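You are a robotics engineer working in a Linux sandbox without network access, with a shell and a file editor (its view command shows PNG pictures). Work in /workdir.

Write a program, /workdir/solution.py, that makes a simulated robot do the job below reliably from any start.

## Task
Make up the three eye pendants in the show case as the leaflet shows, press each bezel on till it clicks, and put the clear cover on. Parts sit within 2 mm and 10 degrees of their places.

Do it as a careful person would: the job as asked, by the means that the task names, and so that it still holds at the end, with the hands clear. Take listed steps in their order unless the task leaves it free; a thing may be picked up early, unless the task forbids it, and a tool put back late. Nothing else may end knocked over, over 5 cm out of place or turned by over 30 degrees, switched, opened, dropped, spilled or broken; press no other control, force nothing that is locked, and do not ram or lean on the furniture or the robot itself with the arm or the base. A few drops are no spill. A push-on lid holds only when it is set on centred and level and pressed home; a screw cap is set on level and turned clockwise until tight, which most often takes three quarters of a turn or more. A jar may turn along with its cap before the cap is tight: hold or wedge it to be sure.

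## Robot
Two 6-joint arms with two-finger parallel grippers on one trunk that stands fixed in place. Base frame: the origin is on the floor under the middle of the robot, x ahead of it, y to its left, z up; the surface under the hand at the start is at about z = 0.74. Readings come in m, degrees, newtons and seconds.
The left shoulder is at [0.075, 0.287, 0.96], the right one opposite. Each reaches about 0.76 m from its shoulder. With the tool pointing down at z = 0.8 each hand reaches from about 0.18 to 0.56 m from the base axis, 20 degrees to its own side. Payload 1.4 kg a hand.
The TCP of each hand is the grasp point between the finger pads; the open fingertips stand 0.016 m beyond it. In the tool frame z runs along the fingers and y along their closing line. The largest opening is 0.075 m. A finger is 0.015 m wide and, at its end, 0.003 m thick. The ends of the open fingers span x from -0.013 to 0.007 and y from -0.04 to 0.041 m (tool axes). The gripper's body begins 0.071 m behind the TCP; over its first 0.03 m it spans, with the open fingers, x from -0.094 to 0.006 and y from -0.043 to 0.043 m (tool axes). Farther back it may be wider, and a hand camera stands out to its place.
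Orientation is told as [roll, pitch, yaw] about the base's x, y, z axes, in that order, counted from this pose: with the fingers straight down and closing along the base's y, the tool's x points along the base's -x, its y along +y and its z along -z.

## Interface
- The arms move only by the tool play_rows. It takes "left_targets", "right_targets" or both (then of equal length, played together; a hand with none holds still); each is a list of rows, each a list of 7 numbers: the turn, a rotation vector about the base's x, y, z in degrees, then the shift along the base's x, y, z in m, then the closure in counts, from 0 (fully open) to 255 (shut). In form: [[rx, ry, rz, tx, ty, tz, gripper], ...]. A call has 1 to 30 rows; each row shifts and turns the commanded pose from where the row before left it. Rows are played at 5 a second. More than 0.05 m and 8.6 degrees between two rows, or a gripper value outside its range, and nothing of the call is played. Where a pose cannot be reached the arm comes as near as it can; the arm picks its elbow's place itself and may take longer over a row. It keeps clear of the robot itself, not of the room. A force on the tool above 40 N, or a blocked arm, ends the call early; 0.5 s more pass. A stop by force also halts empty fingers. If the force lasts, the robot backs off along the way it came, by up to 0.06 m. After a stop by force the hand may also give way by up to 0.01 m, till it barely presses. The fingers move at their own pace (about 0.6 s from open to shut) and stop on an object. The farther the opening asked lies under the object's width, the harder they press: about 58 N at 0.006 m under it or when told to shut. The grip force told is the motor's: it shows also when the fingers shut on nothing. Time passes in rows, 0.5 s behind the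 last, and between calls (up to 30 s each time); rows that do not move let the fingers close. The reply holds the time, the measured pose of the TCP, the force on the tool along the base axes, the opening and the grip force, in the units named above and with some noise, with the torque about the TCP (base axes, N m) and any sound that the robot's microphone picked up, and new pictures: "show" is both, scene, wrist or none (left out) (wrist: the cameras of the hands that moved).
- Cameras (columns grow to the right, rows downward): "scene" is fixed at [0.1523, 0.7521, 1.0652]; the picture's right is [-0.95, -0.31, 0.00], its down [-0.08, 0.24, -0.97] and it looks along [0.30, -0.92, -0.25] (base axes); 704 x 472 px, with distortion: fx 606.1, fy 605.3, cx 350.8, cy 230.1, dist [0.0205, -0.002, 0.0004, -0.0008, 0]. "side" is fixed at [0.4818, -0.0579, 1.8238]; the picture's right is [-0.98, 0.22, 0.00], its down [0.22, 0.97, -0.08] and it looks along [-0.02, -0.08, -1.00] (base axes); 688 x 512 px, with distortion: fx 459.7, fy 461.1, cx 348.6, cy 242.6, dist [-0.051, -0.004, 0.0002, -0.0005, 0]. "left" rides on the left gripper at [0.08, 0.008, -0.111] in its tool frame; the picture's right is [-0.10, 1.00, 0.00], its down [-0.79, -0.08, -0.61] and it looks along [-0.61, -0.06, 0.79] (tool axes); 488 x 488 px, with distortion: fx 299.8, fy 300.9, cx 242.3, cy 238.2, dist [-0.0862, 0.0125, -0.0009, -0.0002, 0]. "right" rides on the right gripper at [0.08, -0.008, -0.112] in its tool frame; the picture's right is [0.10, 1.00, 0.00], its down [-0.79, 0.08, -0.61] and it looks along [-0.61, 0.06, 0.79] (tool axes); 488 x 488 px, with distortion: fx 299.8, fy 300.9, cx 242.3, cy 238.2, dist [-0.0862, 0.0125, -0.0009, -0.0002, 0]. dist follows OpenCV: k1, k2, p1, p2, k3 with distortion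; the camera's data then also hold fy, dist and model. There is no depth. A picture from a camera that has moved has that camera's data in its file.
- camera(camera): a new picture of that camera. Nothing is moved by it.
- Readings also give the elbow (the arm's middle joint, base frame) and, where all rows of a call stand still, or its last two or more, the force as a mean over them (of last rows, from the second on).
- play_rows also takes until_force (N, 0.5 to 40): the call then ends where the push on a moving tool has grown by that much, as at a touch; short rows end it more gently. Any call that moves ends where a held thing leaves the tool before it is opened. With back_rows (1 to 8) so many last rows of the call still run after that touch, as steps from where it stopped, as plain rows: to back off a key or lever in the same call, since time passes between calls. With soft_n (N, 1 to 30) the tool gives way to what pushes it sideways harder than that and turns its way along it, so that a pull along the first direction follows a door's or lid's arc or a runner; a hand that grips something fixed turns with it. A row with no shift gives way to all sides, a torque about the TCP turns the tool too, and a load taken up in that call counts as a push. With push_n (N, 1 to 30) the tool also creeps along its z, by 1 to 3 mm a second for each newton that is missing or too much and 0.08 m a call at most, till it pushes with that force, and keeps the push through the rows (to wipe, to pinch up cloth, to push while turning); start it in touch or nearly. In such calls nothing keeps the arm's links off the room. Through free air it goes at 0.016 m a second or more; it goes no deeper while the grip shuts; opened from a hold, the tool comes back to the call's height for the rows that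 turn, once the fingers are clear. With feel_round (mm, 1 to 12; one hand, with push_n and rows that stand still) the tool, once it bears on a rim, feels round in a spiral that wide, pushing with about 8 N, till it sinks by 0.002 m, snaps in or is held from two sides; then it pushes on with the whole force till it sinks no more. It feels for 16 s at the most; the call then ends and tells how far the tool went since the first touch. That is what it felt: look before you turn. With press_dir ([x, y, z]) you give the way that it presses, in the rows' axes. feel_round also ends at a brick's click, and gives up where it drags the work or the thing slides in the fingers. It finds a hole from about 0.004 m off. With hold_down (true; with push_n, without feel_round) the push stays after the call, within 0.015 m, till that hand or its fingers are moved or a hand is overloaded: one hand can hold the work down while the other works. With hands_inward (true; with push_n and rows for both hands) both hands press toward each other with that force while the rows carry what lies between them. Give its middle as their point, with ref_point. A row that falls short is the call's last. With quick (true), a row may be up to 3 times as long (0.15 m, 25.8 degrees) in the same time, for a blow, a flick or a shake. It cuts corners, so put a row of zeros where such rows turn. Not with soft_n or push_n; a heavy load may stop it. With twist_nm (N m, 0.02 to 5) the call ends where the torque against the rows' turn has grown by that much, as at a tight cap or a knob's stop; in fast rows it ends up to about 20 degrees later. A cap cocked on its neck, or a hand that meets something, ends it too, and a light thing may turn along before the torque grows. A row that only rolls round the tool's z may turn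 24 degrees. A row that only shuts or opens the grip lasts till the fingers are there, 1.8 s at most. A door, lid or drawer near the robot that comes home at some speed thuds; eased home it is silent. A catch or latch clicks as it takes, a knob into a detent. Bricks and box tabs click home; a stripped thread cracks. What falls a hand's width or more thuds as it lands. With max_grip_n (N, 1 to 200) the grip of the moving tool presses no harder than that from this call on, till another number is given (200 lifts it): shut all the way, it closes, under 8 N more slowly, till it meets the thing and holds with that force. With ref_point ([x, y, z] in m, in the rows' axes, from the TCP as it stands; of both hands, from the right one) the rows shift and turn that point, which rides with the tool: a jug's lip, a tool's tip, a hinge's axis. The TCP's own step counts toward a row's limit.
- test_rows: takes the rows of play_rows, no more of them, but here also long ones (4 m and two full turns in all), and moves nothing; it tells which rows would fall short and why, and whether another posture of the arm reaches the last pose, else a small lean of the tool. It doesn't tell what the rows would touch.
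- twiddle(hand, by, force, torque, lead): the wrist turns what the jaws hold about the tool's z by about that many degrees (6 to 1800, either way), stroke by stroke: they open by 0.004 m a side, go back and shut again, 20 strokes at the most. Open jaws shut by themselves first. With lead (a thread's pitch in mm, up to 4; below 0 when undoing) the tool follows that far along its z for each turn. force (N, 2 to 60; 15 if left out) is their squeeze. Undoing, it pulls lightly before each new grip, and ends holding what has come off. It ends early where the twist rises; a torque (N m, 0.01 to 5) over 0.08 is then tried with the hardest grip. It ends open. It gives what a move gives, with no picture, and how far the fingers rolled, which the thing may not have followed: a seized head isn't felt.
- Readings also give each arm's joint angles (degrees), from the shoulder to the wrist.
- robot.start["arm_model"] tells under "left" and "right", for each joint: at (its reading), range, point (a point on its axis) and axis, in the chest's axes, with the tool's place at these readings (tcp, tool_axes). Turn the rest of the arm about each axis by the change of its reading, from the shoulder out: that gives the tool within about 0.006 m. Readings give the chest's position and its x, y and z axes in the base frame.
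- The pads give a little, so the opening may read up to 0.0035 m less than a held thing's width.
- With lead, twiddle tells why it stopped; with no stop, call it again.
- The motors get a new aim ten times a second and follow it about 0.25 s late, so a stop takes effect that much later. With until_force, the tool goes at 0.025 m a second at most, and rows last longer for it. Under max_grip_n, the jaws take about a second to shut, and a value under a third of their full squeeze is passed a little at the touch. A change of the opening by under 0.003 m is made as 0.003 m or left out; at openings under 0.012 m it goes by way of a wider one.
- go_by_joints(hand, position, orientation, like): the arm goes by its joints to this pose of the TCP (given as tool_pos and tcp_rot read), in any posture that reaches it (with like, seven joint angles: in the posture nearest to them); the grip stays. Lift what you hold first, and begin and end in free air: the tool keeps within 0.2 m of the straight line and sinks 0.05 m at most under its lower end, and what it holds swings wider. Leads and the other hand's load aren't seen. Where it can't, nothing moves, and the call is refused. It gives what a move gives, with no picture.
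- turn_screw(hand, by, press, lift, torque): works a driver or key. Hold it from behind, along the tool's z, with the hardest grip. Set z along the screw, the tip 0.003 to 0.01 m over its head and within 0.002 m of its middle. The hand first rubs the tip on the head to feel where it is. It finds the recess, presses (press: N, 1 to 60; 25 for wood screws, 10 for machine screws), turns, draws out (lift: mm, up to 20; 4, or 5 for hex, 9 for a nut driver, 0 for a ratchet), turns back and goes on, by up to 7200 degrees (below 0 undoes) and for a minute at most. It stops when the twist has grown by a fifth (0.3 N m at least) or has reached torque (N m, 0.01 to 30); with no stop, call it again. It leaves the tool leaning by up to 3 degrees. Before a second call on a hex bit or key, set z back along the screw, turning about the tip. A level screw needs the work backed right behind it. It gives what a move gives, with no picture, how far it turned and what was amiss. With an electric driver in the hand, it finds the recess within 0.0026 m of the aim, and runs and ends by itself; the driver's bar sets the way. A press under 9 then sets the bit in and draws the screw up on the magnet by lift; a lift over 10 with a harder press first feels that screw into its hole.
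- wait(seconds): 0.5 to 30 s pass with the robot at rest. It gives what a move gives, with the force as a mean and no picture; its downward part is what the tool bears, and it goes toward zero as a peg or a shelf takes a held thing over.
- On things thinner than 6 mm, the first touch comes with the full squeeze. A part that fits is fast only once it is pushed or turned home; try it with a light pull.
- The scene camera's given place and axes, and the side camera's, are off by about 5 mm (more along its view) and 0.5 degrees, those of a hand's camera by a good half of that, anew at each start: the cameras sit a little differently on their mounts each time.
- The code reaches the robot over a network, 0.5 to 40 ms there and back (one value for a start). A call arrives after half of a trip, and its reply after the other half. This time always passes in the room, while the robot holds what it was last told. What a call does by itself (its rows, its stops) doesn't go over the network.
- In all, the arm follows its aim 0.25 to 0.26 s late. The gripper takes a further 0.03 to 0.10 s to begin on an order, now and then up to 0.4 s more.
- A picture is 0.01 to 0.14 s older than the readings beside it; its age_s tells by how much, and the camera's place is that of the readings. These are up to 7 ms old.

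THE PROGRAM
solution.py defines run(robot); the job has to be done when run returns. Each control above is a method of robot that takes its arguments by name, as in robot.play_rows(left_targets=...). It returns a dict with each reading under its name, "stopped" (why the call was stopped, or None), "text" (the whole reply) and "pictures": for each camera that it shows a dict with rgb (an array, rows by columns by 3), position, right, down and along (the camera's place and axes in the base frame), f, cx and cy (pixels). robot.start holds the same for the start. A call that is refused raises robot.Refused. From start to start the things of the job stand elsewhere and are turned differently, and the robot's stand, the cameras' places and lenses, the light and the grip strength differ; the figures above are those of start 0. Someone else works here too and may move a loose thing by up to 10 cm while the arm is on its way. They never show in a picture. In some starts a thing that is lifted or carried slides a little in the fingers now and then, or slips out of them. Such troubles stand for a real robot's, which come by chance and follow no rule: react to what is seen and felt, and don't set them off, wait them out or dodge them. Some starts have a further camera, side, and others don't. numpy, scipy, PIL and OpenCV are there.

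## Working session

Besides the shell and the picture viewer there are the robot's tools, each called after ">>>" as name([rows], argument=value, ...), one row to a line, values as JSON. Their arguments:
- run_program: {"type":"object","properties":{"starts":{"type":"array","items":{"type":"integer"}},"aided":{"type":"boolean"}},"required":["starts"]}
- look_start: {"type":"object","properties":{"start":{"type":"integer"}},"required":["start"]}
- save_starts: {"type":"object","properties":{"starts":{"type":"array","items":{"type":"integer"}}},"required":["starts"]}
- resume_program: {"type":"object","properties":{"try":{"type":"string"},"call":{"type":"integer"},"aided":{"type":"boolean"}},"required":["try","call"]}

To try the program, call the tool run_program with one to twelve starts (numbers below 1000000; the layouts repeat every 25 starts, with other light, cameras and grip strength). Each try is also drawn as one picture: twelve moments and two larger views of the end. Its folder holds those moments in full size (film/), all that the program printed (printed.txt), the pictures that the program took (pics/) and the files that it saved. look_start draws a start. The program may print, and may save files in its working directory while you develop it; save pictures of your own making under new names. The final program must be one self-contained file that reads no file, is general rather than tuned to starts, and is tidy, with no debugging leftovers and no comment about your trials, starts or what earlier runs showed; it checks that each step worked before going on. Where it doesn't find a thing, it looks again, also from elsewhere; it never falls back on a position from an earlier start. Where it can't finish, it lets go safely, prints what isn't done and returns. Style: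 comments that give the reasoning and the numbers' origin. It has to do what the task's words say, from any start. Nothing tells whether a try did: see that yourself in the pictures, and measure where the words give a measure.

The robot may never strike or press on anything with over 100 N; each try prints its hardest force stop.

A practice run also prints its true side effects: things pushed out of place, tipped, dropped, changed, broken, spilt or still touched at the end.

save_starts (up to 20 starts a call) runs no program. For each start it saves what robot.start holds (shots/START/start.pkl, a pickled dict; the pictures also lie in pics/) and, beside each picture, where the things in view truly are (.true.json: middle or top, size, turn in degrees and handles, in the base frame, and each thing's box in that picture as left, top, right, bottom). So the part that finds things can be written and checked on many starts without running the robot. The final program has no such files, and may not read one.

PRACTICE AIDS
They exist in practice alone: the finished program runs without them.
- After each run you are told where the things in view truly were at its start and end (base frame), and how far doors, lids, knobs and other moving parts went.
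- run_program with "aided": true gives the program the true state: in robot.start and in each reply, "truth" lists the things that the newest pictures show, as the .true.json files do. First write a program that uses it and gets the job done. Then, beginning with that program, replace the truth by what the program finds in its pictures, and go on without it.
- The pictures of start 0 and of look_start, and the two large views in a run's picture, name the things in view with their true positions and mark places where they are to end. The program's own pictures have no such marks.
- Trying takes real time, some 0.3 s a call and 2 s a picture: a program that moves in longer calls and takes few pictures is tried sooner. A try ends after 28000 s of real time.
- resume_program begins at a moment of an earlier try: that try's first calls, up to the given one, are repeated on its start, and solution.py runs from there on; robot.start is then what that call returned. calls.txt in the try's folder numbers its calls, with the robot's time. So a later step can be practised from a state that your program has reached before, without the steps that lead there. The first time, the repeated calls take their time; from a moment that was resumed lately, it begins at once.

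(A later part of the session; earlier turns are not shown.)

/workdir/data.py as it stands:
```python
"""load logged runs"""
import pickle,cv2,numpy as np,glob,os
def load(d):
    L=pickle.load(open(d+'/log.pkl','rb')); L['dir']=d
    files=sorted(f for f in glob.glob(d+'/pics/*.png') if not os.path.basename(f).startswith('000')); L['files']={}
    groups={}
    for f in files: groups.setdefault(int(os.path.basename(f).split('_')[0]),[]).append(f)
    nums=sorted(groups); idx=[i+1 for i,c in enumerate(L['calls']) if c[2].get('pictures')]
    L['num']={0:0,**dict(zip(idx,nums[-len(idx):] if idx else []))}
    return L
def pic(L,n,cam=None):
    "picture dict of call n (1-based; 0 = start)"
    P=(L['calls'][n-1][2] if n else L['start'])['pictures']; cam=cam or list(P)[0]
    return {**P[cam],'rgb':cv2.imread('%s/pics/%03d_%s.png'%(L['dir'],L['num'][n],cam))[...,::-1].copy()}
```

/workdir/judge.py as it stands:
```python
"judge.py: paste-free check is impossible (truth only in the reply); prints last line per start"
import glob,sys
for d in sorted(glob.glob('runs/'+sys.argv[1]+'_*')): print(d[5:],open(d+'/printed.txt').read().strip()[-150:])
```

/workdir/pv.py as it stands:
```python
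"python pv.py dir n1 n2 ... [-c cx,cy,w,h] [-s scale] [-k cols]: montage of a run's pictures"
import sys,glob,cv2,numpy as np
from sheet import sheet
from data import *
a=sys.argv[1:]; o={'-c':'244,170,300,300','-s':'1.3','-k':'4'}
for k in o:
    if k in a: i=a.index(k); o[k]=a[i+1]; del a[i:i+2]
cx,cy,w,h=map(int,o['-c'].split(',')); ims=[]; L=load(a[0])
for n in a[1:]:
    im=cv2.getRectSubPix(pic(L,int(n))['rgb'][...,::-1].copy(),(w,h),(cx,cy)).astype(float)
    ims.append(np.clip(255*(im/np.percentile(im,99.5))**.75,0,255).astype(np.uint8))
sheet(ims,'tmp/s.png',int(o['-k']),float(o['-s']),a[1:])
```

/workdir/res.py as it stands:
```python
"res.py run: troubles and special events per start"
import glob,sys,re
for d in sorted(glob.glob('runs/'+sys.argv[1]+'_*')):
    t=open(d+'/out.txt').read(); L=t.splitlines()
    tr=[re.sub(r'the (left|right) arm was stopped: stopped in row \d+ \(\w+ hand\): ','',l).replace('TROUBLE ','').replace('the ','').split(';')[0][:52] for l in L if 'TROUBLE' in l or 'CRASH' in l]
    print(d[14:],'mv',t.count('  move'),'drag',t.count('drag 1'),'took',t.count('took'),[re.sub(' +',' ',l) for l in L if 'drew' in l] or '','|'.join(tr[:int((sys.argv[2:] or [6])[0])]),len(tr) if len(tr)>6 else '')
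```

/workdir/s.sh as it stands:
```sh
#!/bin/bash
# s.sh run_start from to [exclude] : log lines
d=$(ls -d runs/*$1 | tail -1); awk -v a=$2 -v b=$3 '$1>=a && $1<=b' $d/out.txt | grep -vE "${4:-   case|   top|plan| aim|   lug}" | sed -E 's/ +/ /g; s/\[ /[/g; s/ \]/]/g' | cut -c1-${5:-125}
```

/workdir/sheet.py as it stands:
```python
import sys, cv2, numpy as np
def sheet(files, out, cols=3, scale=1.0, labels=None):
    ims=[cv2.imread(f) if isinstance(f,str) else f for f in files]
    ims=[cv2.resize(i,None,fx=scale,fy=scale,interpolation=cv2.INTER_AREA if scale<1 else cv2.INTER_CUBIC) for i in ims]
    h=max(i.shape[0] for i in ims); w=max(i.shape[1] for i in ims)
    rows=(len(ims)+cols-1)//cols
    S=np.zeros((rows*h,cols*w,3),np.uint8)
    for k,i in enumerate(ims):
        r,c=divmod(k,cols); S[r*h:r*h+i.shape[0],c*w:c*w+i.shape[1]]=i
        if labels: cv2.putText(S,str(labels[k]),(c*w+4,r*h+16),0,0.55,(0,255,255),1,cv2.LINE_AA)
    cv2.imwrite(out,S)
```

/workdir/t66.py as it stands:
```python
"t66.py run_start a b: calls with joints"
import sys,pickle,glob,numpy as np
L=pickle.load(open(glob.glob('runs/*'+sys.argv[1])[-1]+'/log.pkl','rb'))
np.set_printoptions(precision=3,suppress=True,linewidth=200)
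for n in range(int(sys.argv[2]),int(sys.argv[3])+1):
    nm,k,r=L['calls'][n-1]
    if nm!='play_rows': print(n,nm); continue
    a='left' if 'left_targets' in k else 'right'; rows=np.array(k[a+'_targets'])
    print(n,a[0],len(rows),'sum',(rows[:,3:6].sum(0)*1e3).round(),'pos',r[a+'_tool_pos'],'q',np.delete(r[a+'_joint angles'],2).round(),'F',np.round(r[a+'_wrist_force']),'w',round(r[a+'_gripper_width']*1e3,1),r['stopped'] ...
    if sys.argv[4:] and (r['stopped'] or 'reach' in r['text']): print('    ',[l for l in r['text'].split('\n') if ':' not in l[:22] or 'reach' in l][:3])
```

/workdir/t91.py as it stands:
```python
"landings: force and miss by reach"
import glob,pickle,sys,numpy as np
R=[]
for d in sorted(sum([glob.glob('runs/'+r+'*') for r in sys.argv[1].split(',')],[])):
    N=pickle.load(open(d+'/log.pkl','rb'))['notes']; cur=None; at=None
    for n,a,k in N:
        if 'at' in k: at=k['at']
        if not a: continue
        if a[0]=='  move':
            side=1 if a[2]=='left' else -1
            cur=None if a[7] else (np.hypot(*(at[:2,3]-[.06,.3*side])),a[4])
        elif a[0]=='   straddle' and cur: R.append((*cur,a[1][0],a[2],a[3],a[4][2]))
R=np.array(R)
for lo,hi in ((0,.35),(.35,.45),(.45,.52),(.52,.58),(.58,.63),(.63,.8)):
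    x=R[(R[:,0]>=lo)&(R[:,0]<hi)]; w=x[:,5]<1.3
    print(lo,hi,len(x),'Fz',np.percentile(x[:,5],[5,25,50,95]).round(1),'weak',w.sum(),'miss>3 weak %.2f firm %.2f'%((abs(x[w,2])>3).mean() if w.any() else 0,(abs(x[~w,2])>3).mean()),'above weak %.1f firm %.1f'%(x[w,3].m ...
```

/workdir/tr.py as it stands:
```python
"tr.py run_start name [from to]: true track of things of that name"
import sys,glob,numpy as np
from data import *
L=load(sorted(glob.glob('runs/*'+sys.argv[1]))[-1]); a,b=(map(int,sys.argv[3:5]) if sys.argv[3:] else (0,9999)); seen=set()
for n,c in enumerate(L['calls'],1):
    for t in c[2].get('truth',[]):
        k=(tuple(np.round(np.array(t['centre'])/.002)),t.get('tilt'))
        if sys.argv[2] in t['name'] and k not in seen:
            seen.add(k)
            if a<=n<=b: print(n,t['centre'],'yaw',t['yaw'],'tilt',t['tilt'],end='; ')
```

>>> run_program(starts=[224,238,225,226,227,228,229,230,235,239,241,248])

```text
start 224: the program ran to its end; ended at 687 s after 458 calls; force stops 0; side effects: none; picture: runs/043_start224/film.png
truly, at the start (base frame, m): show case middle [0.541, -0.059, 0.755], turned -78.0 degrees; locket back middle [0.41, -0.167, 0.744], turned 75.0 degrees; locket eye middle [0.543, 0.18, 0.746], turned 65.0 degrees; locket back middle [0.315, -0.254, 0.744], turned 102.0 degrees; locket eye middle [0.431, 0.294, 0.746], turned -161.0 degrees; locket back middle [0.49, -0.35, 0.744], turned -84.0 degrees; locket eye middle [0.423, -0.103, 0.746], turned -101.0 degrees; case cover middle [0.634, 0.232, 0.766], turned -102.0 degrees; snap bezel middle [0.365, -0.069, 0.745], turned 165.0 degrees; snap bezel middle [0.572, -0.342, 0.745], turned 28.0 degrees; snap bezel middle [0.634, -0.23, 0.745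], turned -14.0 degrees; drying board middle [0.46, 0.185, 0.747], turned -90.0 degrees
truly, at the end (base frame, m): show case middle [0.541, -0.059, 0.755], turned -78.0 degrees; locket back middle [0.532, -0.004, 0.77], turned -79.0 degrees; locket eye middle [0.527, -0.004, 0.778], turned 45.0 degrees; locket back middle [0.543, -0.059, 0.77], turned -79.0 degrees; locket eye middle [0.539, -0.06, 0.778], turned -148.0 degrees; locket back middle [0.555, -0.113, 0.77], turned -78.0 degrees; locket eye middle [0.55, -0.114, 0.778], turned -111.0 degrees; case cover middle [0.542, -0.06, 0.784], turned -78.0 degrees; snap bezel middle [0.527, -0.005, 0.776], turned 155.0 degrees; snap bezel middle [0.539, -0.06, 0.776], turned 58.0 degrees; snap bezel middle [0.55, -0.114, 0.776], turned -4.0 degrees; clay horn middle [0.45, 0.43, 0.76], turned -90.0 degrees; clay horn middle [0.508, 0.43, 0.76], turned -90.0 degrees; drying board middle [0.461, 0.185, 0.747], turned -90.0 degrees; dragon eye middle [0.45, 0.555, 0.75], turned -65.0 degrees; clay horn middle [0.566, 0.43, 0.76], turned -90.0 degrees
The three pendants are made up and the cover is on.

start 238: the program ran to its end; ended at 659 s after 430 calls; force stops 0; side effects: none; picture: runs/043_start238/film.png
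truly, at the start (base frame, m): show case middle [0.471, -0.042, 0.755], turned 178.0 degrees; locket back middle [0.629, -0.209, 0.744], turned -42.0 degrees; locket eye middle [0.424, 0.118, 0.746], turned 63.0 degrees; locket back middle [0.419, -0.331, 0.744], turned -77.0 degrees; locket eye middle [0.507, 0.07, 0.746], turned -136.0 degrees; locket back middle [0.626, 0.09, 0.744], turned -127.0 degrees; locket eye middle [0.629, 0.015, 0.746], turned 102.0 degrees; case cover middle [0.657, 0.231, 0.766], turned 83.0 degrees; snap bezel middle [0.448, -0.251, 0.745], turned 180.0 degrees; snap bezel middle [0.69, -0.028, 0.745], turned -1.0 degrees; snap bezel middle [0.383, -0.157, 0.745], turned -32.0 degrees; drying board middle [0.51, 0.235, 0.747], turned -90.0 degrees
truly, at the end (base frame, m): show case middle [0.471, -0.042, 0.755], turned 178.0 degrees; locket back middle [0.527, -0.045, 0.77], turned 175.0 degrees; locket eye middle [0.528, -0.041, 0.778], turned 49.0 degrees; locket back middle [0.471, -0.043, 0.77], turned 175.0 degrees; locket eye middle [0.472, -0.039, 0.778], turned -147.0 degrees; locket back middle [0.416, -0.042, 0.77], turned 179.0 degrees; locket eye middle [0.415, -0.037, 0.778], turned 94.0 degrees; case cover middle [0.472, -0.043, 0.784], turned -2.0 degrees; snap bezel middle [0.528, -0.04, 0.776], turned -161.0 degrees; snap bezel middle [0.472, -0.039, 0.776], turned -12.0 degrees; snap bezel middle [0.416, -0.037, 0.776], turned -30.0 degrees; clay horn middle [0.5, 0.48, 0.76], turned -90.0 degrees; drying board middle [0.51, 0.235, 0.747], turned -90.0 degrees; clay horn middle [0.558, 0.48, 0.76], turned -90.0 degrees; clay horn middle [0.616, 0.48, 0.76], turned -90.0 degrees
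The three pendants are made up and the cover is on.

start 225: the program ran to its end; ended at 698 s after 467 calls; force stops 0; side effects: none; picture: runs/043_start225/film.png
truly, at the start (base frame, m): show case middle [0.56, -0.04, 0.755], turned -82.0 degrees; locket back middle [0.564, -0.315, 0.744], turned -163.0 degrees; locket eye middle [0.418, -0.084, 0.746], turned -24.0 degrees; locket back middle [0.358, -0.172, 0.744], turned 165.0 degrees; locket eye middle [0.378, 0.284, 0.75], turned 85.0 degrees; locket back middle [0.413, -0.406, 0.744], turned -103.0 degrees; locket eye middle [0.381, 0.073, 0.746], turned 158.0 degrees; case cover middle [0.575, 0.21, 0.766], turned -75.0 degrees; snap bezel middle [0.703, -0.366, 0.745], turned -13.0 degrees; snap bezel middle [0.586, -0.192, 0.745], turned 145.0 degrees; snap bezel middle [0.505, -0.467, 0.745], turned -143.0 degrees; drying board middle [0.424, 0.198, 0.747], turned -82.0 degrees
truly, at the end (base frame, m): show case middle [0.56, -0.04, 0.755], turned -82.0 degrees; locket back middle [0.555, 0.016, 0.77], turned -81.0 degrees; locket eye middle [0.55, 0.015, 0.778], turned -4.0 degrees; locket back middle [0.562, -0.039, 0.77], turned -80.0 degrees; locket eye middle [0.558, -0.04, 0.778], turned 79.0 degrees; locket back middle [0.57, -0.095, 0.77], turned -83.0 degrees; locket eye middle [0.565, -0.095, 0.778], turned 123.0 degrees; case cover middle [0.56, -0.039, 0.784], turned -82.0 degrees; snap bezel middle [0.55, 0.016, 0.776], turned 26.0 degrees; snap bezel middle [0.558, -0.04, 0.776], turned 165.0 degrees; snap bezel middle [0.565, -0.096, 0.776], turned -104.0 degrees; clay horn middle [0.45, 0.43, 0.76], turned -90.0 degrees; drying board middle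 [0.424, 0.198, 0.747], turned -82.0 degrees; clay horn middle [0.508, 0.43, 0.76], turned -90.0 degrees; dragon eye middle [0.45, 0.555, 0.75], turned -65.0 degrees; clay horn middle [0.566, 0.43, 0.76], turned -90.0 degrees
The three pendants are made up and the cover is on.

start 226: the program ran to its end; ended at 902 s after 580 calls; force stops 0; side effects: none; picture: runs/043_start226/film.png
truly, at the start (base frame, m): show case middle [0.563, -0.002, 0.755], turned -88.0 degrees; locket back middle [0.363, -0.213, 0.744], turned 84.0 degrees; locket eye middle [0.588, 0.269, 0.746], turned -84.0 degrees; locket back middle [0.599, -0.244, 0.744], turned 87.0 degrees; locket eye middle [0.452, 0.138, 0.746], turned -128.0 degrees; locket back middle [0.461, 0.021, 0.744], turned -108.0 degrees; locket eye middle [0.37, 0.068, 0.746], turned 81.0 degrees; case cover middle [0.643, 0.373, 0.766], turned -20.0 degrees; snap bezel middle [0.511, -0.159, 0.745], turned 132.0 degrees; snap bezel middle [0.481, -0.241, 0.745], turned 22.0 degrees; snap bezel middle [0.385, -0.086, 0.745], turned 148.0 degrees; clay horn middle [0.45, 0.53, 0.76], turned -90.0 degrees; clay horn middle [0.508, 0.53, 0.76], turned -90.0 degrees; dragon eye middle [0.45, 0.655, 0.75], turned -65.0 degrees; drying board middle [0.46, 0.285, 0.747], turned -90.0 degrees; clay horn middle [0.566, 0.53, 0.76], turned -90.0 degrees
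truly, at the end (base frame, m): show case middle [0.563, -0.002, 0.755], turned -88.0 degrees; locket back middle [0.563, 0.053, 0.77], turned -92.0 degrees; locket eye middle [0.558, 0.053, 0.778], turned -103.0 degrees; locket back middle [0.565, -0.002, 0.77], turned -83.0 degrees; locket eye middle [0.56, -0.003, 0.778], turned -129.0 degrees; locket back middle [0.567, -0.058, 0.77], turned -86.0 degrees; locket eye middle [0.563, -0.059, 0.778], turned 50.0 degrees; case cover middle [0.563, -0.003, 0.784], turned -88.0 degrees; snap bezel middle [0.558, 0.053, 0.776], turned 144.0 degrees; snap bezel middle [0.56, -0.003, 0.776], turned 65.0 degrees; snap bezel middle [0.563, -0.058, 0.776], turned 139.0 degrees; drying board middle [0.46, 0.285, 0.747], turned -90.0 degrees; clay horn middle [0.45, 0.53, 0.76], turned -90.0 degrees; clay horn middle [0.508, 0.53, 0.76], turned -90.0 degrees; clay horn middle [0.566, 0.53, 0.76], turned -90.0 degrees; dragon eye middle [0.45, 0.655, 0.75], turned -65.0 degrees
The three pendants are made up and the cover is on.

start 227: the program ran to its end; ended at 701 s after 453 calls; force stops 0; side effects: none; picture: runs/043_start227/film.png
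truly, at the start (base frame, m): show case middle [0.627, 0.059, 0.755], turned -107.0 degrees; locket back middle [0.466, 0.002, 0.744], turned -161.0 degrees; locket eye middle [0.433, 0.071, 0.746], turned 10.0 degrees; locket back middle [0.54, -0.092, 0.744], turned 77.0 degrees; locket eye middle [0.472, 0.426, 0.746], turned 115.0 degrees; locket back middle [0.478, -0.356, 0.744], turned -146.0 degrees; locket eye middle [0.459, 0.214, 0.746], turned 144.0 degrees; case cover middle [0.628, 0.287, 0.766], turned -102.0 degrees; snap bezel middle [0.414, -0.114, 0.745], turned -105.0 degrees; snap bezel middle [0.688, -0.268, 0.745], turned 62.0 degrees; snap bezel middle [0.371, -0.196, 0.745], turned -12.0 degrees; drying board middle [0.518, 0.324, 0.747], turned -92.0 degrees; clay horn middle [0.5, 0.53, 0.76], turned -90.0 degrees; clay horn middle [0.558, 0.53, 0.76], turned -90.0 degrees
truly, at the end (base frame, m): show case middle [0.627, 0.058, 0.755], turned -106.0 degrees; locket back middle [0.645, 0.111, 0.77], turned -105.0 degrees; locket eye middle [0.641, 0.112, 0.778], turned 14.0 degrees; locket back middle [0.63, 0.057, 0.77], turned -108.0 degrees; locket eye middle [0.625, 0.058, 0.778], turned 77.0 degrees; locket back middle [0.613, 0.004, 0.77], turned -106.0 degrees; locket eye middle [0.609, 0.005, 0.778], turned 111.0 degrees; case cover middle [0.628, 0.058, 0.784], turned -106.0 degrees; snap bezel middle [0.641, 0.112, 0.776], turned -78.0 degrees; snap bezel middle [0.625, 0.059, 0.776], turned 154.0 degrees; snap bezel middle [0.609, 0.005, 0.776], turned 26.0 degrees; drying board middle [0.518, 0.324, 0.747], turned -92.0 degrees; clay horn middle [0.5, 0.53, 0.76], turned -90.0 degrees; clay horn middle [0.558, 0.53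, 0.76], turned -90.0 degrees; clay horn middle [0.616, 0.53, 0.76], turned -90.0 degrees
The three pendants are made up and the cover is on.

start 228: the program ran to its end; ended at 662 s after 438 calls; force stops 0; side effects: none; picture: runs/043_start228/film.png
truly, at the start (base frame, m): show case middle [0.549, 0.036, 0.755], turned -90.0 degrees; locket back middle [0.566, -0.302, 0.744], turned -87.0 degrees; locket eye middle [0.448, 0.017, 0.746], turned -106.0 degrees; locket back middle [0.648, -0.292, 0.744], turned -100.0 degrees; locket eye middle [0.413, 0.224, 0.746], turned -13.0 degrees; locket back middle [0.507, -0.121, 0.744], turned 158.0 degrees; locket eye middle [0.439, 0.352, 0.746], turned -114.0 degrees; case cover middle [0.696, 0.094, 0.766], turned -80.0 degrees; snap bezel middle [0.462, -0.202, 0.745], turned 153.0 degrees; snap bezel middle [0.564, -0.215, 0.745], turned 47.0 degrees; snap bezel middle [0.477, -0.29, 0.745], turned 56.0 degrees; drying board middle [0.51, 0.235, 0.747], turned -90.0 degrees; clay horn middle [0.5, 0.48, 0.76], turned -90.0 degrees; clay horn middle [0.558, 0.48, 0.76], turned -90.0 degrees; clay horn middle [0.616, 0.48, 0.76], turned -90.0 degrees
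truly, at the end (base frame, m): show case middle [0.549, 0.036, 0.755], turned -90.0 degrees; locket back middle [0.551, 0.092, 0.77], turned -90.0 degrees; locket eye middle [0.547, 0.092, 0.778], turned -103.0 degrees; locket back middle [0.551, 0.036, 0.77], turned -93.0 degrees; locket eye middle [0.547, 0.036, 0.778], turned -33.0 degrees; locket back middle [0.551, -0.02, 0.77], turned -91.0 degrees; locket eye middle [0.547, -0.02, 0.778], turned -149.0 degrees; case cover middle [0.55, 0.036, 0.784], turned -90.0 degrees; snap bezel middle [0.547, 0.092, 0.776], turned -174.0 degrees; snap bezel middle [0.547, 0.036, 0.776], turned 96.0 degrees; snap bezel middle [0.547, -0.02, 0.776], turned 90.0 degrees; clay horn middle [0.5, 0.48, 0.76], turned -90.0 degrees; drying board middle [0.51, 0.235, 0.747], turned -90.0 degrees; clay horn middle [0.558, 0.48, 0.76], turned -90.0 degrees; dragon eye middle [0.5, 0.605, 0.75], turned -65.0 degrees; clay horn middle [0.616, 0.48, 0.76], turned -90.0 degrees
The three pendants are made up and the cover is on.

start 229: the program ran to its end; ended at 822 s after 530 calls; force stops 0; side effects: none; picture: runs/043_start229/film.png
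truly, at the start (base frame, m): show case middle [0.597, 0.033, 0.755], turned -112.0 degrees; locket back middle [0.37, -0.084, 0.744], turned 176.0 degrees; locket eye middle [0.359, 0.243, 0.751], turned 53.0 degrees; locket back middle [0.631, -0.173, 0.744], turned -16.0 degrees; locket eye middle [0.402, 0.046, 0.746], turned -1.0 degrees; locket back middle [0.428, -0.006, 0.744], turned -56.0 degrees; locket eye middle [0.645, 0.28, 0.746], turned 129.0 degrees; case cover middle [0.637, 0.412, 0.766], turned -147.0 degrees; snap bezel middle [0.432, -0.28, 0.745], turned 105.0 degrees; snap bezel middle [0.525, -0.176, 0.745], turned 3.0 degrees; snap bezel middle [0.563, -0.292, 0.745], turned 175.0 degrees; drying board middle [0.436, 0.299, 0.747], turned -122.0 degrees
truly, at the end (base frame, m): show case middle [0.597, 0.032, 0.755], turned -113.0 degrees; locket back middle [0.621, 0.083, 0.77], turned -112.0 degrees; locket eye middle [0.617, 0.085, 0.778], turned 39.0 degrees; locket back middle [0.599, 0.032, 0.77], turned -113.0 degrees; locket eye middle [0.595, 0.033, 0.778], turned 4.0 degrees; locket back middle [0.578, -0.02, 0.77], turned -112.0 degrees; locket eye middle [0.574, -0.018, 0.778], turned 101.0 degrees; case cover middle [0.597, 0.032, 0.784], turned -113.0 degrees; snap bezel middle [0.617, 0.085, 0.776], turned 133.0 degrees; snap bezel middle [0.595, 0.033, 0.776], turned 23.0 degrees; snap bezel middle [0.573, -0.018, 0.776], turned -155.0 degrees; drying board middle [0.436, 0.299, 0.747], turned -122.0 degrees; clay horn middle [0.45, 0.53, 0.76], turned -90.0 degrees; clay horn middle [0.508, 0.53, 0.76], turned -90.0 degrees; clay horn middle [0.566, 0.53, 0.76], turned -90.0 degrees; dragon eye middle [0.45, 0.655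, 0.75], turned -65.0 degrees
The three pendants are made up and the cover is on.

start 230: the program ran to its end; ended at 756 s after 485 calls; force stops 0; side effects: none; picture: runs/043_start230/film.png
truly, at the start (base frame, m): show case middle [0.439, 0.063, 0.755], turned -21.0 degrees; locket back middle [0.515, -0.251, 0.744], turned 160.0 degrees; locket eye middle [0.507, 0.306, 0.756], turned -63.0 degrees; locket back middle [0.558, -0.118, 0.744], turned -101.0 degrees; locket eye middle [0.477, 0.22, 0.754], turned -125.0 degrees; locket back middle [0.637, 0.099, 0.744], turned 93.0 degrees; locket eye middle [0.401, 0.266, 0.746], turned -101.0 degrees; case cover middle [0.614, 0.357, 0.766], turned -64.0 degrees; snap bezel middle [0.655, -0.108, 0.745], turned 116.0 degrees; snap bezel middle [0.412, -0.081, 0.745], turned -20.0 degrees; snap bezel middle [0.649, 0.022, 0.745], turned -113.0 degrees; drying board middle [0.487, 0.299, 0.747], turned -80.0 degrees; clay horn middle [0.45, 0.53, 0.76], turned -90.0 degrees; clay horn middle [0.508, 0.53, 0.76], turned -90.0 degrees; clay horn middle [0.566, 0.53, 0.76], turned -90.0 degrees; clay horn middle [0.624, 0.53, 0.76], turned -90.0 degrees
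truly, at the end (base frame, m): show case middle [0.441, 0.063, 0.755], turned -21.0 degrees; locket back middle [0.39, 0.085, 0.77], turned -21.0 degrees; locket eye middle [0.389, 0.081, 0.778], turned -99.0 degrees; locket back middle [0.442, 0.065, 0.77], turned -21.0 degrees; locket eye middle [0.44, 0.06, 0.778], turned 157.0 degrees; locket back middle [0.495, 0.044, 0.77], turned -22.0 degrees; locket eye middle [0.493, 0.04, 0.778], turned -129.0 degrees; case cover middle [0.442, 0.063, 0.784], turned -21.0 degrees; snap bezel middle [0.389, 0.081, 0.776], turned 161.0 degrees; snap bezel middle [0.441, 0.061, 0.776], turned -9.0 degrees; snap bezel middle [0.493, 0.04, 0.776], turned -134.0 degrees; drying board middle [0.485, 0.302, 0.747], turned -80.0 degrees; clay horn middle [0.508, 0.53, 0.76], turned -90.0 degrees; clay horn middle [0.566, 0.53, 0.76], turned -90.0 degrees; dragon eye middle [0.45, 0.655, 0.75], turned -65.0 degrees; clay horn middle [0.624, 0.53, 0.76], turned -90.0 degrees
The three pendants are made up and the cover is on.

start 235: the program ran to its end; ended at 974 s after 599 calls; force stops 0; side effects: none; picture: runs/043_start235/film.png
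truly, at the start (base frame, m): show case middle [0.417, 0.065, 0.755], turned -174.0 degrees; locket back middle [0.581, -0.066, 0.744], turned 22.0 degrees; locket eye middle [0.511, -0.081, 0.746], turned -8.0 degrees; locket back middle [0.457, -0.238, 0.744], turned 43.0 degrees; locket eye middle [0.434, 0.245, 0.746], turned -93.0 degrees; locket back middle [0.604, 0.072, 0.744], turned -152.0 degrees; locket eye middle [0.516, 0.309, 0.759], turned 137.0 degrees; case cover middle [0.649, 0.266, 0.766], turned 86.0 degrees; snap bezel middle [0.493, -0.154, 0.745], turned -49.0 degrees; snap bezel middle [0.702, -0.073, 0.745], turned -56.0 degrees; snap bezel middle [0.786, -0.314, 0.745], turned 175.0 degrees; drying board middle [0.511, 0.242, 0.747], turned -104.0 degrees
truly, at the end (base frame, m): show case middle [0.417, 0.065, 0.755], turned -174.0 degrees; locket back middle [0.473, 0.069, 0.77], turned -175.0 degrees; locket eye middle [0.473, 0.073, 0.778], turned 20.0 degrees; locket back middle [0.418, 0.064, 0.77], turned -174.0 degrees; locket eye middle [0.417, 0.069, 0.778], turned -127.0 degrees; locket back middle [0.362, 0.059, 0.77], turned -175.0 degrees; locket eye middle [0.361, 0.063, 0.778], turned 149.0 degrees; case cover middle [0.418, 0.065, 0.784], turned 6.0 degrees; snap bezel middle [0.473, 0.074, 0.776], turned -29.0 degrees; snap bezel middle [0.417, 0.069, 0.776], turned -31.0 degrees; snap bezel middle [0.361, 0.063, 0.776], turned -140.0 degrees; clay horn middle [0.5, 0.48, 0.76], turned -90.0 degrees; drying board middle [0.511, 0.242, 0.747], turned -104.0 degrees; clay horn middle [0.558, 0.48, 0.76], turned -90.0 degrees; dragon eye middle [0.5, 0.605, 0.75], turned -65.0 degrees; clay horn middle [0.616, 0.48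, 0.76], turned -90.0 degrees
The three pendants are made up and the cover is on.

start 239: the program ran to its end; ended at 775 s after 507 calls; force stops 0; side effects: none; picture: runs/043_start239/film.png
truly, at the start (base frame, m): show case middle [0.568, -0.021, 0.755], turned 7.0 degrees; locket back middle [0.405, -0.026, 0.744], turned -128.0 degrees; locket eye middle [0.521, 0.23, 0.746], turned 18.0 degrees; locket back middle [0.72, -0.17, 0.744], turned 174.0 degrees; locket eye middle [0.638, 0.219, 0.746], turned -153.0 degrees; locket back middle [0.544, -0.218, 0.744], turned -159.0 degrees; locket eye middle [0.362, 0.126, 0.746], turned -96.0 degrees; case cover middle [0.529, 0.119, 0.766], turned 13.0 degrees; snap bezel middle [0.319, -0.185, 0.745], turned 32.0 degrees; snap bezel middle [0.523, -0.325, 0.745], turned -108.0 degrees; snap bezel middle [0.349, -0.297, 0.745], turned 112.0 degrees; clay horn middle [0.45, 0.53, 0.76], turned -90.0 degrees; clay horn middle [0.508, 0.53, 0.76], turned -90.0 degrees; drying board middle [0.46, 0.285, 0.747], turned -90.0 degrees; dragon eye middle [0.45, 0.655, 0.75], turned -65.0 degrees; clay horn middle [0.566, 0.53, 0.76], turned -90.0 degrees
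truly, at the end (base frame, m): show case middle [0.541, -0.011, 0.755], turned 6.0 degrees; locket back middle [0.485, -0.015, 0.77], turned 6.0 degrees; locket eye middle [0.486, -0.019, 0.778], turned -12.0 degrees; locket back middle [0.541, -0.009, 0.77], turned 8.0 degrees; locket eye middle [0.542, -0.014, 0.778], turned -178.0 degrees; locket back middle [0.597, -0.004, 0.77], turned 1.0 degrees; locket eye middle [0.597, -0.009, 0.778], turned -101.0 degrees; case cover middle [0.542, -0.011, 0.784], turned 6.0 degrees; snap bezel middle [0.486, -0.019, 0.776], turned 6.0 degrees; snap bezel middle [0.542, -0.014, 0.776], turned -108.0 degrees; snap bezel middle [0.597, -0.009, 0.776], turned 143.0 degrees; drying board middle [0.46, 0.285, 0.747], turned -90.0 degrees; clay horn middle [0.45, 0.53, 0.76], turned -90.0 degrees; clay horn middle [0.508, 0.53, 0.76], turned -90.0 degrees; clay horn middle [0.566, 0.53, 0.76], turned -90.0 degrees; dragon eye middle [0.45, 0.655, 0.75], turned -65.0 degrees
The three pendants are made up and the cover is on.

start 241: the program ran to its end; ended at 786 s after 503 calls; force stops 0; side effects: none; picture: runs/043_start241/film.png
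truly, at the start (base frame, m): show case middle [0.626, -0.072, 0.755], turned -48.0 degrees; locket back middle [0.541, -0.29, 0.744], turned 120.0 degrees; locket eye middle [0.334, 0.112, 0.751], turned 160.0 degrees; locket back middle [0.336, -0.303, 0.744], turned 96.0 degrees; locket eye middle [0.533, 0.262, 0.746], turned -4.0 degrees; locket back middle [0.665, -0.405, 0.744], turned -95.0 degrees; locket eye middle [0.478, -0.094, 0.746], turned -23.0 degrees; case cover middle [0.686, 0.209, 0.766], turned -90.0 degrees; snap bezel middle [0.334, -0.173, 0.745], turned -86.0 degrees; snap bezel middle [0.523, 0.126, 0.745], turned -104.0 degrees; snap bezel middle [0.469, -0.189, 0.745], turned -157.0 degrees; clay horn middle [0.5, 0.38, 0.76], turned -90.0 degrees; dragon eye middle [0.5, 0.505, 0.75], turned -65.0 degrees; clay horn middle [0.558, 0.38, 0.76], turned -90.0 degrees; clay eyelid middle [0.583, 0.483, 0.757], turned -94.0 degrees; clay horn middle [0.616, 0.38, 0.76], turned -90.0 degrees
truly, at the end (base frame, m): show case middle [0.616, -0.076, 0.755], turned -48.0 degrees; locket back middle [0.58, -0.033, 0.77], turned -48.0 degrees; locket eye middle [0.576, -0.037, 0.778], turned 99.0 degrees; locket back middle [0.617, -0.075, 0.77], turned -47.0 degrees; locket eye middle [0.614, -0.078, 0.778], turned -54.0 degrees; locket back middle [0.655, -0.117, 0.77], turned -49.0 degrees; locket eye middle [0.651, -0.119, 0.778], turned -32.0 degrees; case cover middle [0.615, -0.076, 0.784], turned 132.0 degrees; snap bezel middle [0.576, -0.036, 0.776], turned -87.0 degrees; snap bezel middle [0.614, -0.078, 0.776], turned -154.0 degrees; snap bezel middle [0.651, -0.12, 0.776], turned -158.0 degrees; clay horn middle [0.5, 0.38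, 0.76], turned -90.0 degrees; clay horn middle [0.558, 0.38, 0.76], turned -90.0 degrees; dragon eye middle [0.5, 0.505, 0.75], turned -65.0 degrees; drying board middle [0.38, 0.063, 0.747], turned -77.0 degrees; clay horn middle [0.616, 0.38, 0.76], turned -90.0 degrees
The three pendants are made up and the cover is on.

start 248: the program ran to its end; ended at 912 s after 595 calls; force stops 0; side effects: none; picture: runs/043_start248/film.png
truly, at the start (base frame, m): show case middle [0.556, -0.166, 0.755], turned -85.0 degrees; locket back middle [0.6, -0.461, 0.744], turned -101.0 degrees; locket eye middle [0.422, 0.029, 0.746], turned -88.0 degrees; locket back middle [0.395, -0.55, 0.744], turned -69.0 degrees; locket eye middle [0.453, 0.172, 0.746], turned 44.0 degrees; locket back middle [0.396, -0.342, 0.744], turned -72.0 degrees; locket eye middle [0.497, -0.027, 0.76], turned -177.0 degrees; case cover middle [0.667, 0.139, 0.766], turned -103.0 degrees; snap bezel middle [0.671, -0.266, 0.745], turned 125.0 degrees; snap bezel middle [0.498, -0.313, 0.745], turned -84.0 degrees; snap bezel middle [0.426, -0.113, 0.745], turned 179.0 degrees; drying board middle [0.508, 0.038, 0.747], turned -89.0 degrees; clay horn middle [0.5, 0.28, 0.76], turned -90.0 degrees; clay horn middle [0.558, 0.28, 0.76], turned -90.0 degrees
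truly, at the end (base frame, m): show case middle [0.556, -0.166, 0.755], turned -85.0 degrees; locket back middle [0.553, -0.11, 0.77], turned -84.0 degrees; locket eye middle [0.548, -0.11, 0.778], turned -91.0 degrees; locket back middle [0.558, -0.166, 0.77], turned -86.0 degrees; locket eye middle [0.553, -0.166, 0.778], turned 13.0 degrees; locket back middle [0.563, -0.221, 0.77], turned -84.0 degrees; locket eye middle [0.559, -0.221, 0.778], turned 105.0 degrees; case cover middle [0.557, -0.166, 0.784], turned -85.0 degrees; snap bezel middle [0.549, -0.11, 0.776], turned 145.0 degrees; snap bezel middle [0.554, -0.166, 0.776], turned -64.0 degrees; snap bezel middle [0.558, -0.222, 0.776], turned 158.0 degrees; clay horn middle [0.5, 0.28, 0.76], turned -90.0 degrees; dragon eye middle [0.5, 0.405, 0.75], turned -65.0 degrees; clay horn middle [0.558, 0.28, 0.76], turned -90.0 degrees; clay eyelid middle [0.583, 0.383, 0.757], turned -94.0 degrees; clay horn middle [0.616, 0.28, 0.76], turned -90.0 degrees
The three pendants are made up and the cover is on.
```

```bash
cd /workdir && rm judge.py; python res.py 043; python t91.py 043
```

```text
224 mv 13 drag 0 took 0  127 held thing left tool|238 a finger has landed on something beside blue eye 
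225 mv 14 drag 0 took 0  129 a finger has landed on something beside silver b|152 jaws shut to 0 mm, which is not silver back 
226 mv 15 drag 2 took 0  180 a finger has landed on something beside silver b|412 silver bezel has slid in jaws|543 cover does not come down in its place 
227 mv 11 drag 2 took 0   
228 mv 12 drag 0 took 0  108 held thing left tool|407 held thing left tool 
229 mv 15 drag 1 took 0  167 black back is not where it was|279 blue eye does not come down in its place 
230 mv 15 drag 1 took 0  93 held thing left tool|94 held thing left tool|371 silver bezel is not where it was 
235 mv 14 drag 4 took 0  224 green eye is not where it was 
238 mv 12 drag 0 took 0  70 gold back is not where it was|91 held thing left tool 
239 mv 14 drag 1 took 0 ['75 drew 32.19 [-29.89 8.23] -1.99'] 375 silver bezel is not where it was|387 silver bezel is not where it was 
241 mv 15 drag 0 took 0 ['92 drew 15.56 [-10.02 -3.15] 0.17']  
248 mv 17 drag 0 took 0  79 orange eye is not where it was|90 orange eye is not where it was|98 orange eye is not where it was|122 fingers do not come down round orange eye|140 a finger has landed on something beside orange e 
0 0.35 21 Fz [ 4.6  5.3  6.7 10.2] weak 0 miss>3 weak 0.00 firm 0.10 above weak 0.0 firm 0.4
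0.35 0.45 40 Fz [3.  4.2 5.1 6.8] weak 0 miss>3 weak 0.00 firm 0.10 above weak 0.0 firm -0.1
0.45 0.52 48 Fz [2.7 3.6 4.2 5.9] weak 0 miss>3 weak 0.00 firm 0.19 above weak 0.0 firm 0.2
0.52 0.58 30 Fz [2.  2.8 3.5 4.7] weak 0 miss>3 weak 0.00 firm 0.13 above weak 0.0 firm 0.0
0.58 0.63 21 Fz [2.5 2.9 3.3 4.3] weak 0 miss>3 weak 0.00 firm 0.10 above weak 0.0 firm 0.4
0.63 0.8 12 Fz [1.8 2.1 3.2 4.1] weak 0 miss>3 weak 0.00 firm 0.17 above weak 0.0 firm 0.5
```

```bash
cd /workdir && ./s.sh 043_start248 70 165 | grep -v "fit_in\|lay_flat" | cut -c1-110; python tr.py 043_start248 'locket eye' 0 1 2>/dev/null | head -2; ./s.sh 043_start230 60 100 | cut -c1-150 | tail -16
```

```text
70 perch 9.25 1.03 0.67 0.55 0.0
70 examine orange eye 0.67 1 [522.41 105.62 741.03] -0.71
70 perch 33.59 42.85 0.46 0.33 0.52
70 examine orange eye 0.46 1 [500.2 -86.31 782.85] 0.06
73 perch 32.7 2.58 0.54 0.38 0.53
73 examine orange eye 0.54 1 [504.94 -40.07 742.58] -0.98
73 move orange eye right 60.0 20.0 40.0 [0.45 -0.04 0.74] perched
76 track 0.49 1 [-2.66 -4.17 6.06]
79 track 0.33 1 [-2.73 -5.14 3.03]
79 TROUBLE the orange eye is not where it was
84 perch 32.44 2.93 0.5 0.46 0.56
84 examine orange eye 0.5 1 [501.64 -38.51 742.93] -2.32
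84 move orange eye right 70.0 20.0 40.0 [0.45 -0.04 0.74] perched
87 track 0.43 1 [-3.12 -11.36 11.21]
90 track 0.29 1 [-3.34 -16.48 10.03]
90 TROUBLE the orange eye is not where it was
95 perch 28.72 1.58 0.49 0.46 0.56
95 examine orange eye 0.49 1 [504. -37.14 741.58] -0.97
95 move orange eye right 60.0 40.0 30.0 [0.45 -0.04 0.74] perched
98 track 0.18 1 [10.01 -18.59 8.25]
98 TROUBLE the orange eye is not where it was
103 perch 19.56 1.2 0.56 0.59 0.22
103 examine orange eye 0.56 1 [524.42 114.26 741.2] 1.9
103 perch 31.63 -0.35 0.54 0.43 0.54
103 examine orange eye 0.54 1 [505.69 -37.62 739.65] -0.11
103 move orange eye left 270.0 30.0 320.0 [0.45 -0.04 0.74] perched
107 track 0.42 1 [0.77 1.58 4.99]
110 track 0.46 1 [1.34 7.37 5.83]
110 straddle [8.2 0.98 -3.57] -3.57 6.89 [-0.4 -0.2 3.2]
114 track 0.47 1 [-0.42 -7.29 -2.36]
114 straddle [-8.46 -0.23 1.5] 1.5 9.61 [-0.2 -0.2 2.]
118 track 0.44 1 [-3.27 -2.07 -1.28]
118 straddle [-1.84 5.51 2.45] 2.45 9.28 [-0.6 0.7 1.4]
122 track 0.54 1 [1.32 9.95 4.68]
122 straddle [9.48 -1.55 -4.15] -4.15 7.35 [-4.5 2.8 0.9]
122 TROUBLE the fingers do not come down round the orange eye
128 perch 24.71 1.94 0.53 0.47 0.0
128 examine orange eye 0.53 1 [524.73 56.84 741.94] 0.05
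128 perch 31.64 -2.98 0.47 0.42 0.59
128 examine orange eye 0.47 1 [503.05 -37.18 737.02] -4.21
128 move orange eye right 50.0 10.0 30.0 [0.45 -0.04 0.74] perched
131 track 0.54 1 [-1.91 1.77 -1.03]
134 track 0.46 1 [-3.52 5.24 -8.3]
134 straddle [2.56 -7.99 19.01] 19.01 6.7 [-3.2 -1. 4.]
140 track 0.43 1 [2.11 -6. -0.79]
140 straddle [11.01 1.42 20.44] 20.44 7.34 [0. -0.6 8.]
140 TROUBLE a finger has landed on something beside the orange eye
145 perch 19.55 13.58 0.97 0.57 0.22
145 examine orange eye 0.97 1 [505.32 -30.16 753.58] -2.5
145 move orange eye left 20.0 30.0 320.0 [0.45 -0.04 0.74] perched
149 track 0.79 1 [-3.67 -5.2 -0.55]
152 track 0.86 1 [-0.72 -1.05 -0.8]
152 straddle [0.07 0.51 -1.82] -1.82 10.41 [-2.6 2. 0.1]
153 gripped 29.2 23.6
164 perch 1.53 4.23 1.0 1.0 1.0
164 examine orange eye 1.0 1 [450.81 -40.42 745.21] -0.0
79 examine green eye 1.0 1 [417.21 360.98 740.18] -0.0
79 lay_flat blue eye
82 perch 0.94 6.62 1.0 1.0 0.59
82 examine blue eye 1.0 1 [481.91 228.66 746.62] -0.0
82 move blue eye left 350.0 5.0 350.0 [0.45 0.2 0.74] perched
85 track 0.94 1 [-1.27 0.16 3.43]
88 track 0.85 1 [-0.17 -0.61 -1.4]
88 straddle [1.4 0.22 4.7] 4.7 13.35 [-0.1 -1. 3.8]
92 track 0.86 1 [-0.05 0.17 0.08]
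92 straddle [2.35 0.29 4.61] 4.61 13.34 [-1.2 -0.2 4.]
93 TROUBLE the left arm was stopped: stopped in row 1 (left hand): the held thing left the tool; the commanded pose is now th
94 TROUBLE the left arm was stopped: stopped in row 1 (left hand): the held thing left the tool; the commanded pose is now th
96 lay_flat blue eye
99 perch 0.85 7.38 0.96 0.96 0.51
99 examine blue eye 0.96 1 [481.76 227.35 747.38] -0.0
99 move blue eye left 50.0 5.0 350.0 [0.45 0.2 0.74] perched
```

```bash
cd /workdir && python t66.py 043_start230 89 96 | cut -c1-250; python - <<'E'
import pickle
L=pickle.load(open('runs/043_start230/log.pkl','rb'))
print(L['calls'][92][2]['text'][:900])
E
python pv.py runs/043_start248 70 73 84 145; python - <<'E'
from PIL import Image
a=Image.open('/workdir/tmp/s.png'); print(a.size)
E
```

```text
89 l 5 sum [ 6. -1. 29.] pos [0.4798, 0.2202, 0.7897] q [10. 48. 79. 47. 89. -0.] F [-1. -0.  0.] w 44.1  
90 l 6 sum [ 5. -1. -9.] pos [0.4836, 0.2194, 0.7813] q [10. 49. 80. 44. 89. -0.] F [-2.  0.  0.] w 44.1  
91 l 4 sum [-11.   2. -23.] pos [0.4798, 0.2208, 0.7701] q [10. 50. 80. 44. 89. -0.] F [-1. -0.  4.] w 44.1  
92 camera
93 l 1 sum [0. 0. 0.] pos [0.4791, 0.2206, 0.7759] q [10. 50. 79. 46. 89. -0.] F [0. 0. 2.] w 0.0 stopped in row 1 (left hand): the held thing left the tool; the commanded pose is now the measured one 
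94 l 4 sum [ 1.  1. -0.] pos [0.4791, 0.2206, 0.7759] q [10. 50. 79. 46. 89. -0.] F [ 1. -0.  1.] w 0.0 stopped in row 1 (left hand): the held thing left the tool; the commanded pose is now the measured one 
95 l 4 sum [ 1.  1. -0.] pos [0.4793, 0.2208, 0.7761] q [10. 50. 79. 46. 89. -0.] F [-0. -0. -0.] w 0.0  
96 l 5 sum [ 0.  0. 30.] pos [0.4793, 0.2213, 0.8058] q [10. 47. 78. 50. 89. -0.] F [-1.  0. -0.] w 0.0  
time: 153.8
left_tool_pos: [0.4791, 0.2206, 0.7759]
left_tcp_rot: [-0.9, -4.9, -10.9]
left_wrist_force: [0.2, 0.4, 2.1]
left_mean force: [-0.24, 0.21, 5.63]
left_moment: [0.01, -0.01, 0.01]
left_gripper_width: 0.0
left_grasp_force: 42.1
left_joint angles: [10.4, 50.2, 0.0, 79.3, 45.6, 89.0, -0.5]
left_elbow: [0.279, 0.26, 1.1289]
right_tool_pos: [0.3209, -0.3155, 1.0004]
right_tcp_rot: [-0.3, -0.5, -3.7]
right_wrist_force: [-0.7, -1.1, -0.1]
right_mean force: [-0.33, 0.0, -0.07]
right_moment: [0.01, 0.02, 0.02]
right_gripper_width: 0.075
right_grasp_force: 0.0
right_joint angles: [-3.3, 6.9, 0.0, 92.6, 80.0, 90.3, 0.4]
right_elbow: [0.1119, -0.3029, 1.2221]
left joints allow a turn about the tool's z of: [120.0, -120.0]
chest position: [-0.0001, -0.0002, 0.96]
chest axes: [[1.0, 0.0, 0.0], [0.0, 1.0, 0.0], [0.0, 0.0, 1.0]]
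stopped in row 1 (left hand): the held thing left the tool; the c
(1560, 390)
```

View /workdir/tmp/s.png

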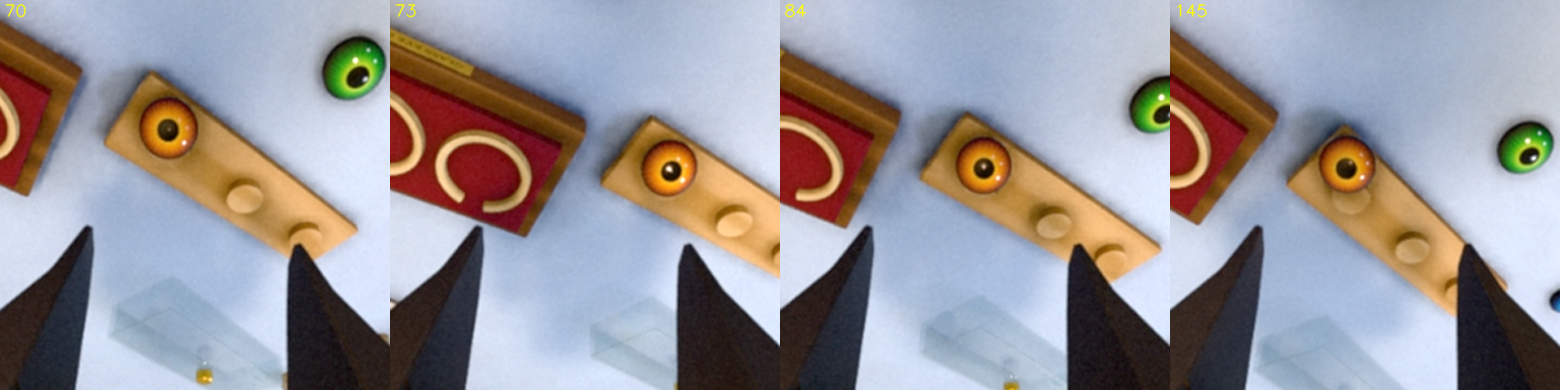

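```bash
cd /workdir && cat t59.py; sed -n 1,60p dev.py
```

```text
"dir:n ... -> log lines before + truth of the nearest part + zoomed pictures"
from dev import *
ims=[];lab=[]
for a in sys.argv[1:]:
    d,n=a.split(':'); d=glob.glob('runs/*'+d)[-1]; n=int(n); L=load(d)
    N=[x for x in L['notes'] if x[0]<=n]; mv=[x for x in N if x[1][:1]==('  move',)][-1]
    k=[x for x in N if 'pose' in x[2]][-1]; m=k[0]; T=L['calls'][m-1][2].get('truth',[])
    t=min(T,key=lambda t:norm(np.array(t['centre'])-k[2]['pose'][:3,3]))
    print(a,mv[1][1:5],m,k[2]['stage'],np.round(k[1][1],2),'truth',t['name'],t['centre'],'tilt',t.get('tilt'),'est',k[2]['pose'][:3,3].round(3),'open',L['calls'][m-2][2].get(mv[1][2]+'_gripper_width'))
    rig,arms,views=rebuild(dict(L,calls=L['calls'][:m])); v=views[-1]; rig.state=[x[2]['rig'] for x in N if 'rig' in x[2]][-1]
    c=v.pixels(carry(inv(v.pose),k[2]['pose'][:3,3]+5*MM*Z)); im=show(v,sc=3,crop=None)
    nm=k[2]['part']; p=Part(nm.split()[-1],nm.split()[0] if ' ' in nm else 'gold'); seen=inv(v.pose)@k[2]['pose']
    for q in v.pixels(carry(seen,p.round_edges(inv(seen)[:3,3])[0])): cv2.circle(im,tuple(np.round((q+.5)*3-.5).astype(int)),1,(255,0,255),-1)
    ims.append(cv2.getRectSubPix(im,(420,420),(float(c[0]*3),float(c[1]*3)))); lab.append(a)
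sheet(ims,'tmp/s.png',4,1,lab)
"""offline helpers: program namespace + rebuilding rig/views from logs"""
import glob,sys,os,pickle,cv2,numpy as np
from data import *
from sheet import sheet
np.set_printoptions(precision=2,suppress=True,linewidth=190)
def dbg(*a,**k): pass
for f in sorted(glob.glob('/workdir/src/[a-z]_*.py')): exec(compile(open(f).read(),f,'exec'))
class Stub:
    def __init__(s,L): s.start=L['start']
def rebuild(L):
    robot=Stub(L); arms={n:Arm(robot,n) for n in('left','right')}; rig=Rig(robot,arms.values()); views=[]
    for n,(name,kw,r) in enumerate(L['calls'],1):
        if 'time' in r:
            for a in arms.values(): a.read(r)
        for c in r.get('pictures',{}):
            if c in arms: v=View(rig,arms[c],pic(L,n,c)); v.n=n; v.truth=r.get('truth',[]); views.append(v)
    return rig,arms,views
def show(v,fits=(),sc=2,mask=None,crop=None,gain=150):
    im=np.clip(255*np.clip(v.image[...,::-1]*gain/255,0,1)**.8,0,255).astype(np.uint8); im=cv2.resize(im,None,fx=sc,fy=sc,interpolation=cv2.INTER_CUBIC)
    if mask is not None: cv2.drawContours(im,cv2.findContours(cv2.resize(mask.astype(np.uint8),None,fx=sc,fy=sc,interpolation=0),1,1)[0],-1,(255,255,0))
    for f in fits:
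        for p,u,m,s in zip(*f.trace):
            if s: cv2.circle(im,tuple(np.round(((p+.5)*sc-.5)*8).astype(int)),8,(0,255,0) if u and abs(m)<.8 else (255,0,255),-1,cv2.LINE_AA,3)
    if crop is not None: im=cv2.getRectSubPix(im,(int(crop[2]*sc),int(crop[3]*sc)),(float(crop[0]*sc),float(crop[1]*sc)))
    return im
def truths(L):
    "all truth entries seen, by name"
    out={}
    for r in [L['start']]+[c[2] for c in L['calls']]:
        for t in r.get('truth',[]): out.setdefault((t['name'],tuple(np.round(t['centre'],2))),t)
    return list(out.values())
def calibrated(d):
    L=load(d); rig,arms,views=rebuild(L); rig.state,rig.doubt=[x.copy() for x in pickle.load(open('/workdir/tmp/rigs.pkl','rb'))[d]]
    for v in views: v.hand=v.hand_mask()
    return L,rig,arms,views
KEYS=['back gold','eye green','back silver','eye blue','back black','eye orange','cover','bezel gold','bezel silver','bezel black']
def true_parts(L):
    "key -> truth; order of the truth lists gives the colour (needs all in view somewhere)"
    lists=[r['truth'] for r in [L['start']]+[c[2] for c in L['calls']] if r.get('truth')]
    key=lambda t:(t['name'],tuple(np.round(t['centre'],2)))
    out={}
    for name,keys in(('locket back',KEYS[0:6:2]),('locket eye',KEYS[1:6:2]),('snap bezel',KEYS[7:]),('case cover',['cover']),('show case',['case'])):
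        items={key(t):t for l in lists for t in l if t['name']==name}
        before={k:set() for k in items}
        for l in lists:
            ks=[key(t) for t in l if t['name']==name]
            for i,k in enumerate(ks): before[k]|=set(ks[:i])
        for _ in range(3):
            for k in before: before[k]|=set().union(*[before[j] for j in before[k]])
        for kk,k in zip(keys,sorted(items,key=lambda k:len(before[k]))): out[kk]=items[k]
    return out
def replay(d):
    "views with the rig state that the run had then"
    L=load(d); rig,arms,views=rebuild(L); S={n:k['rig'] for n,a,k in L['notes'] if 'rig' in k}
    def each():
        for v in views:
            if v.n in S: rig.state=S[v.n].copy()
            v.hand=v.hand_mask(); yield v
    return L,rig,each()
```

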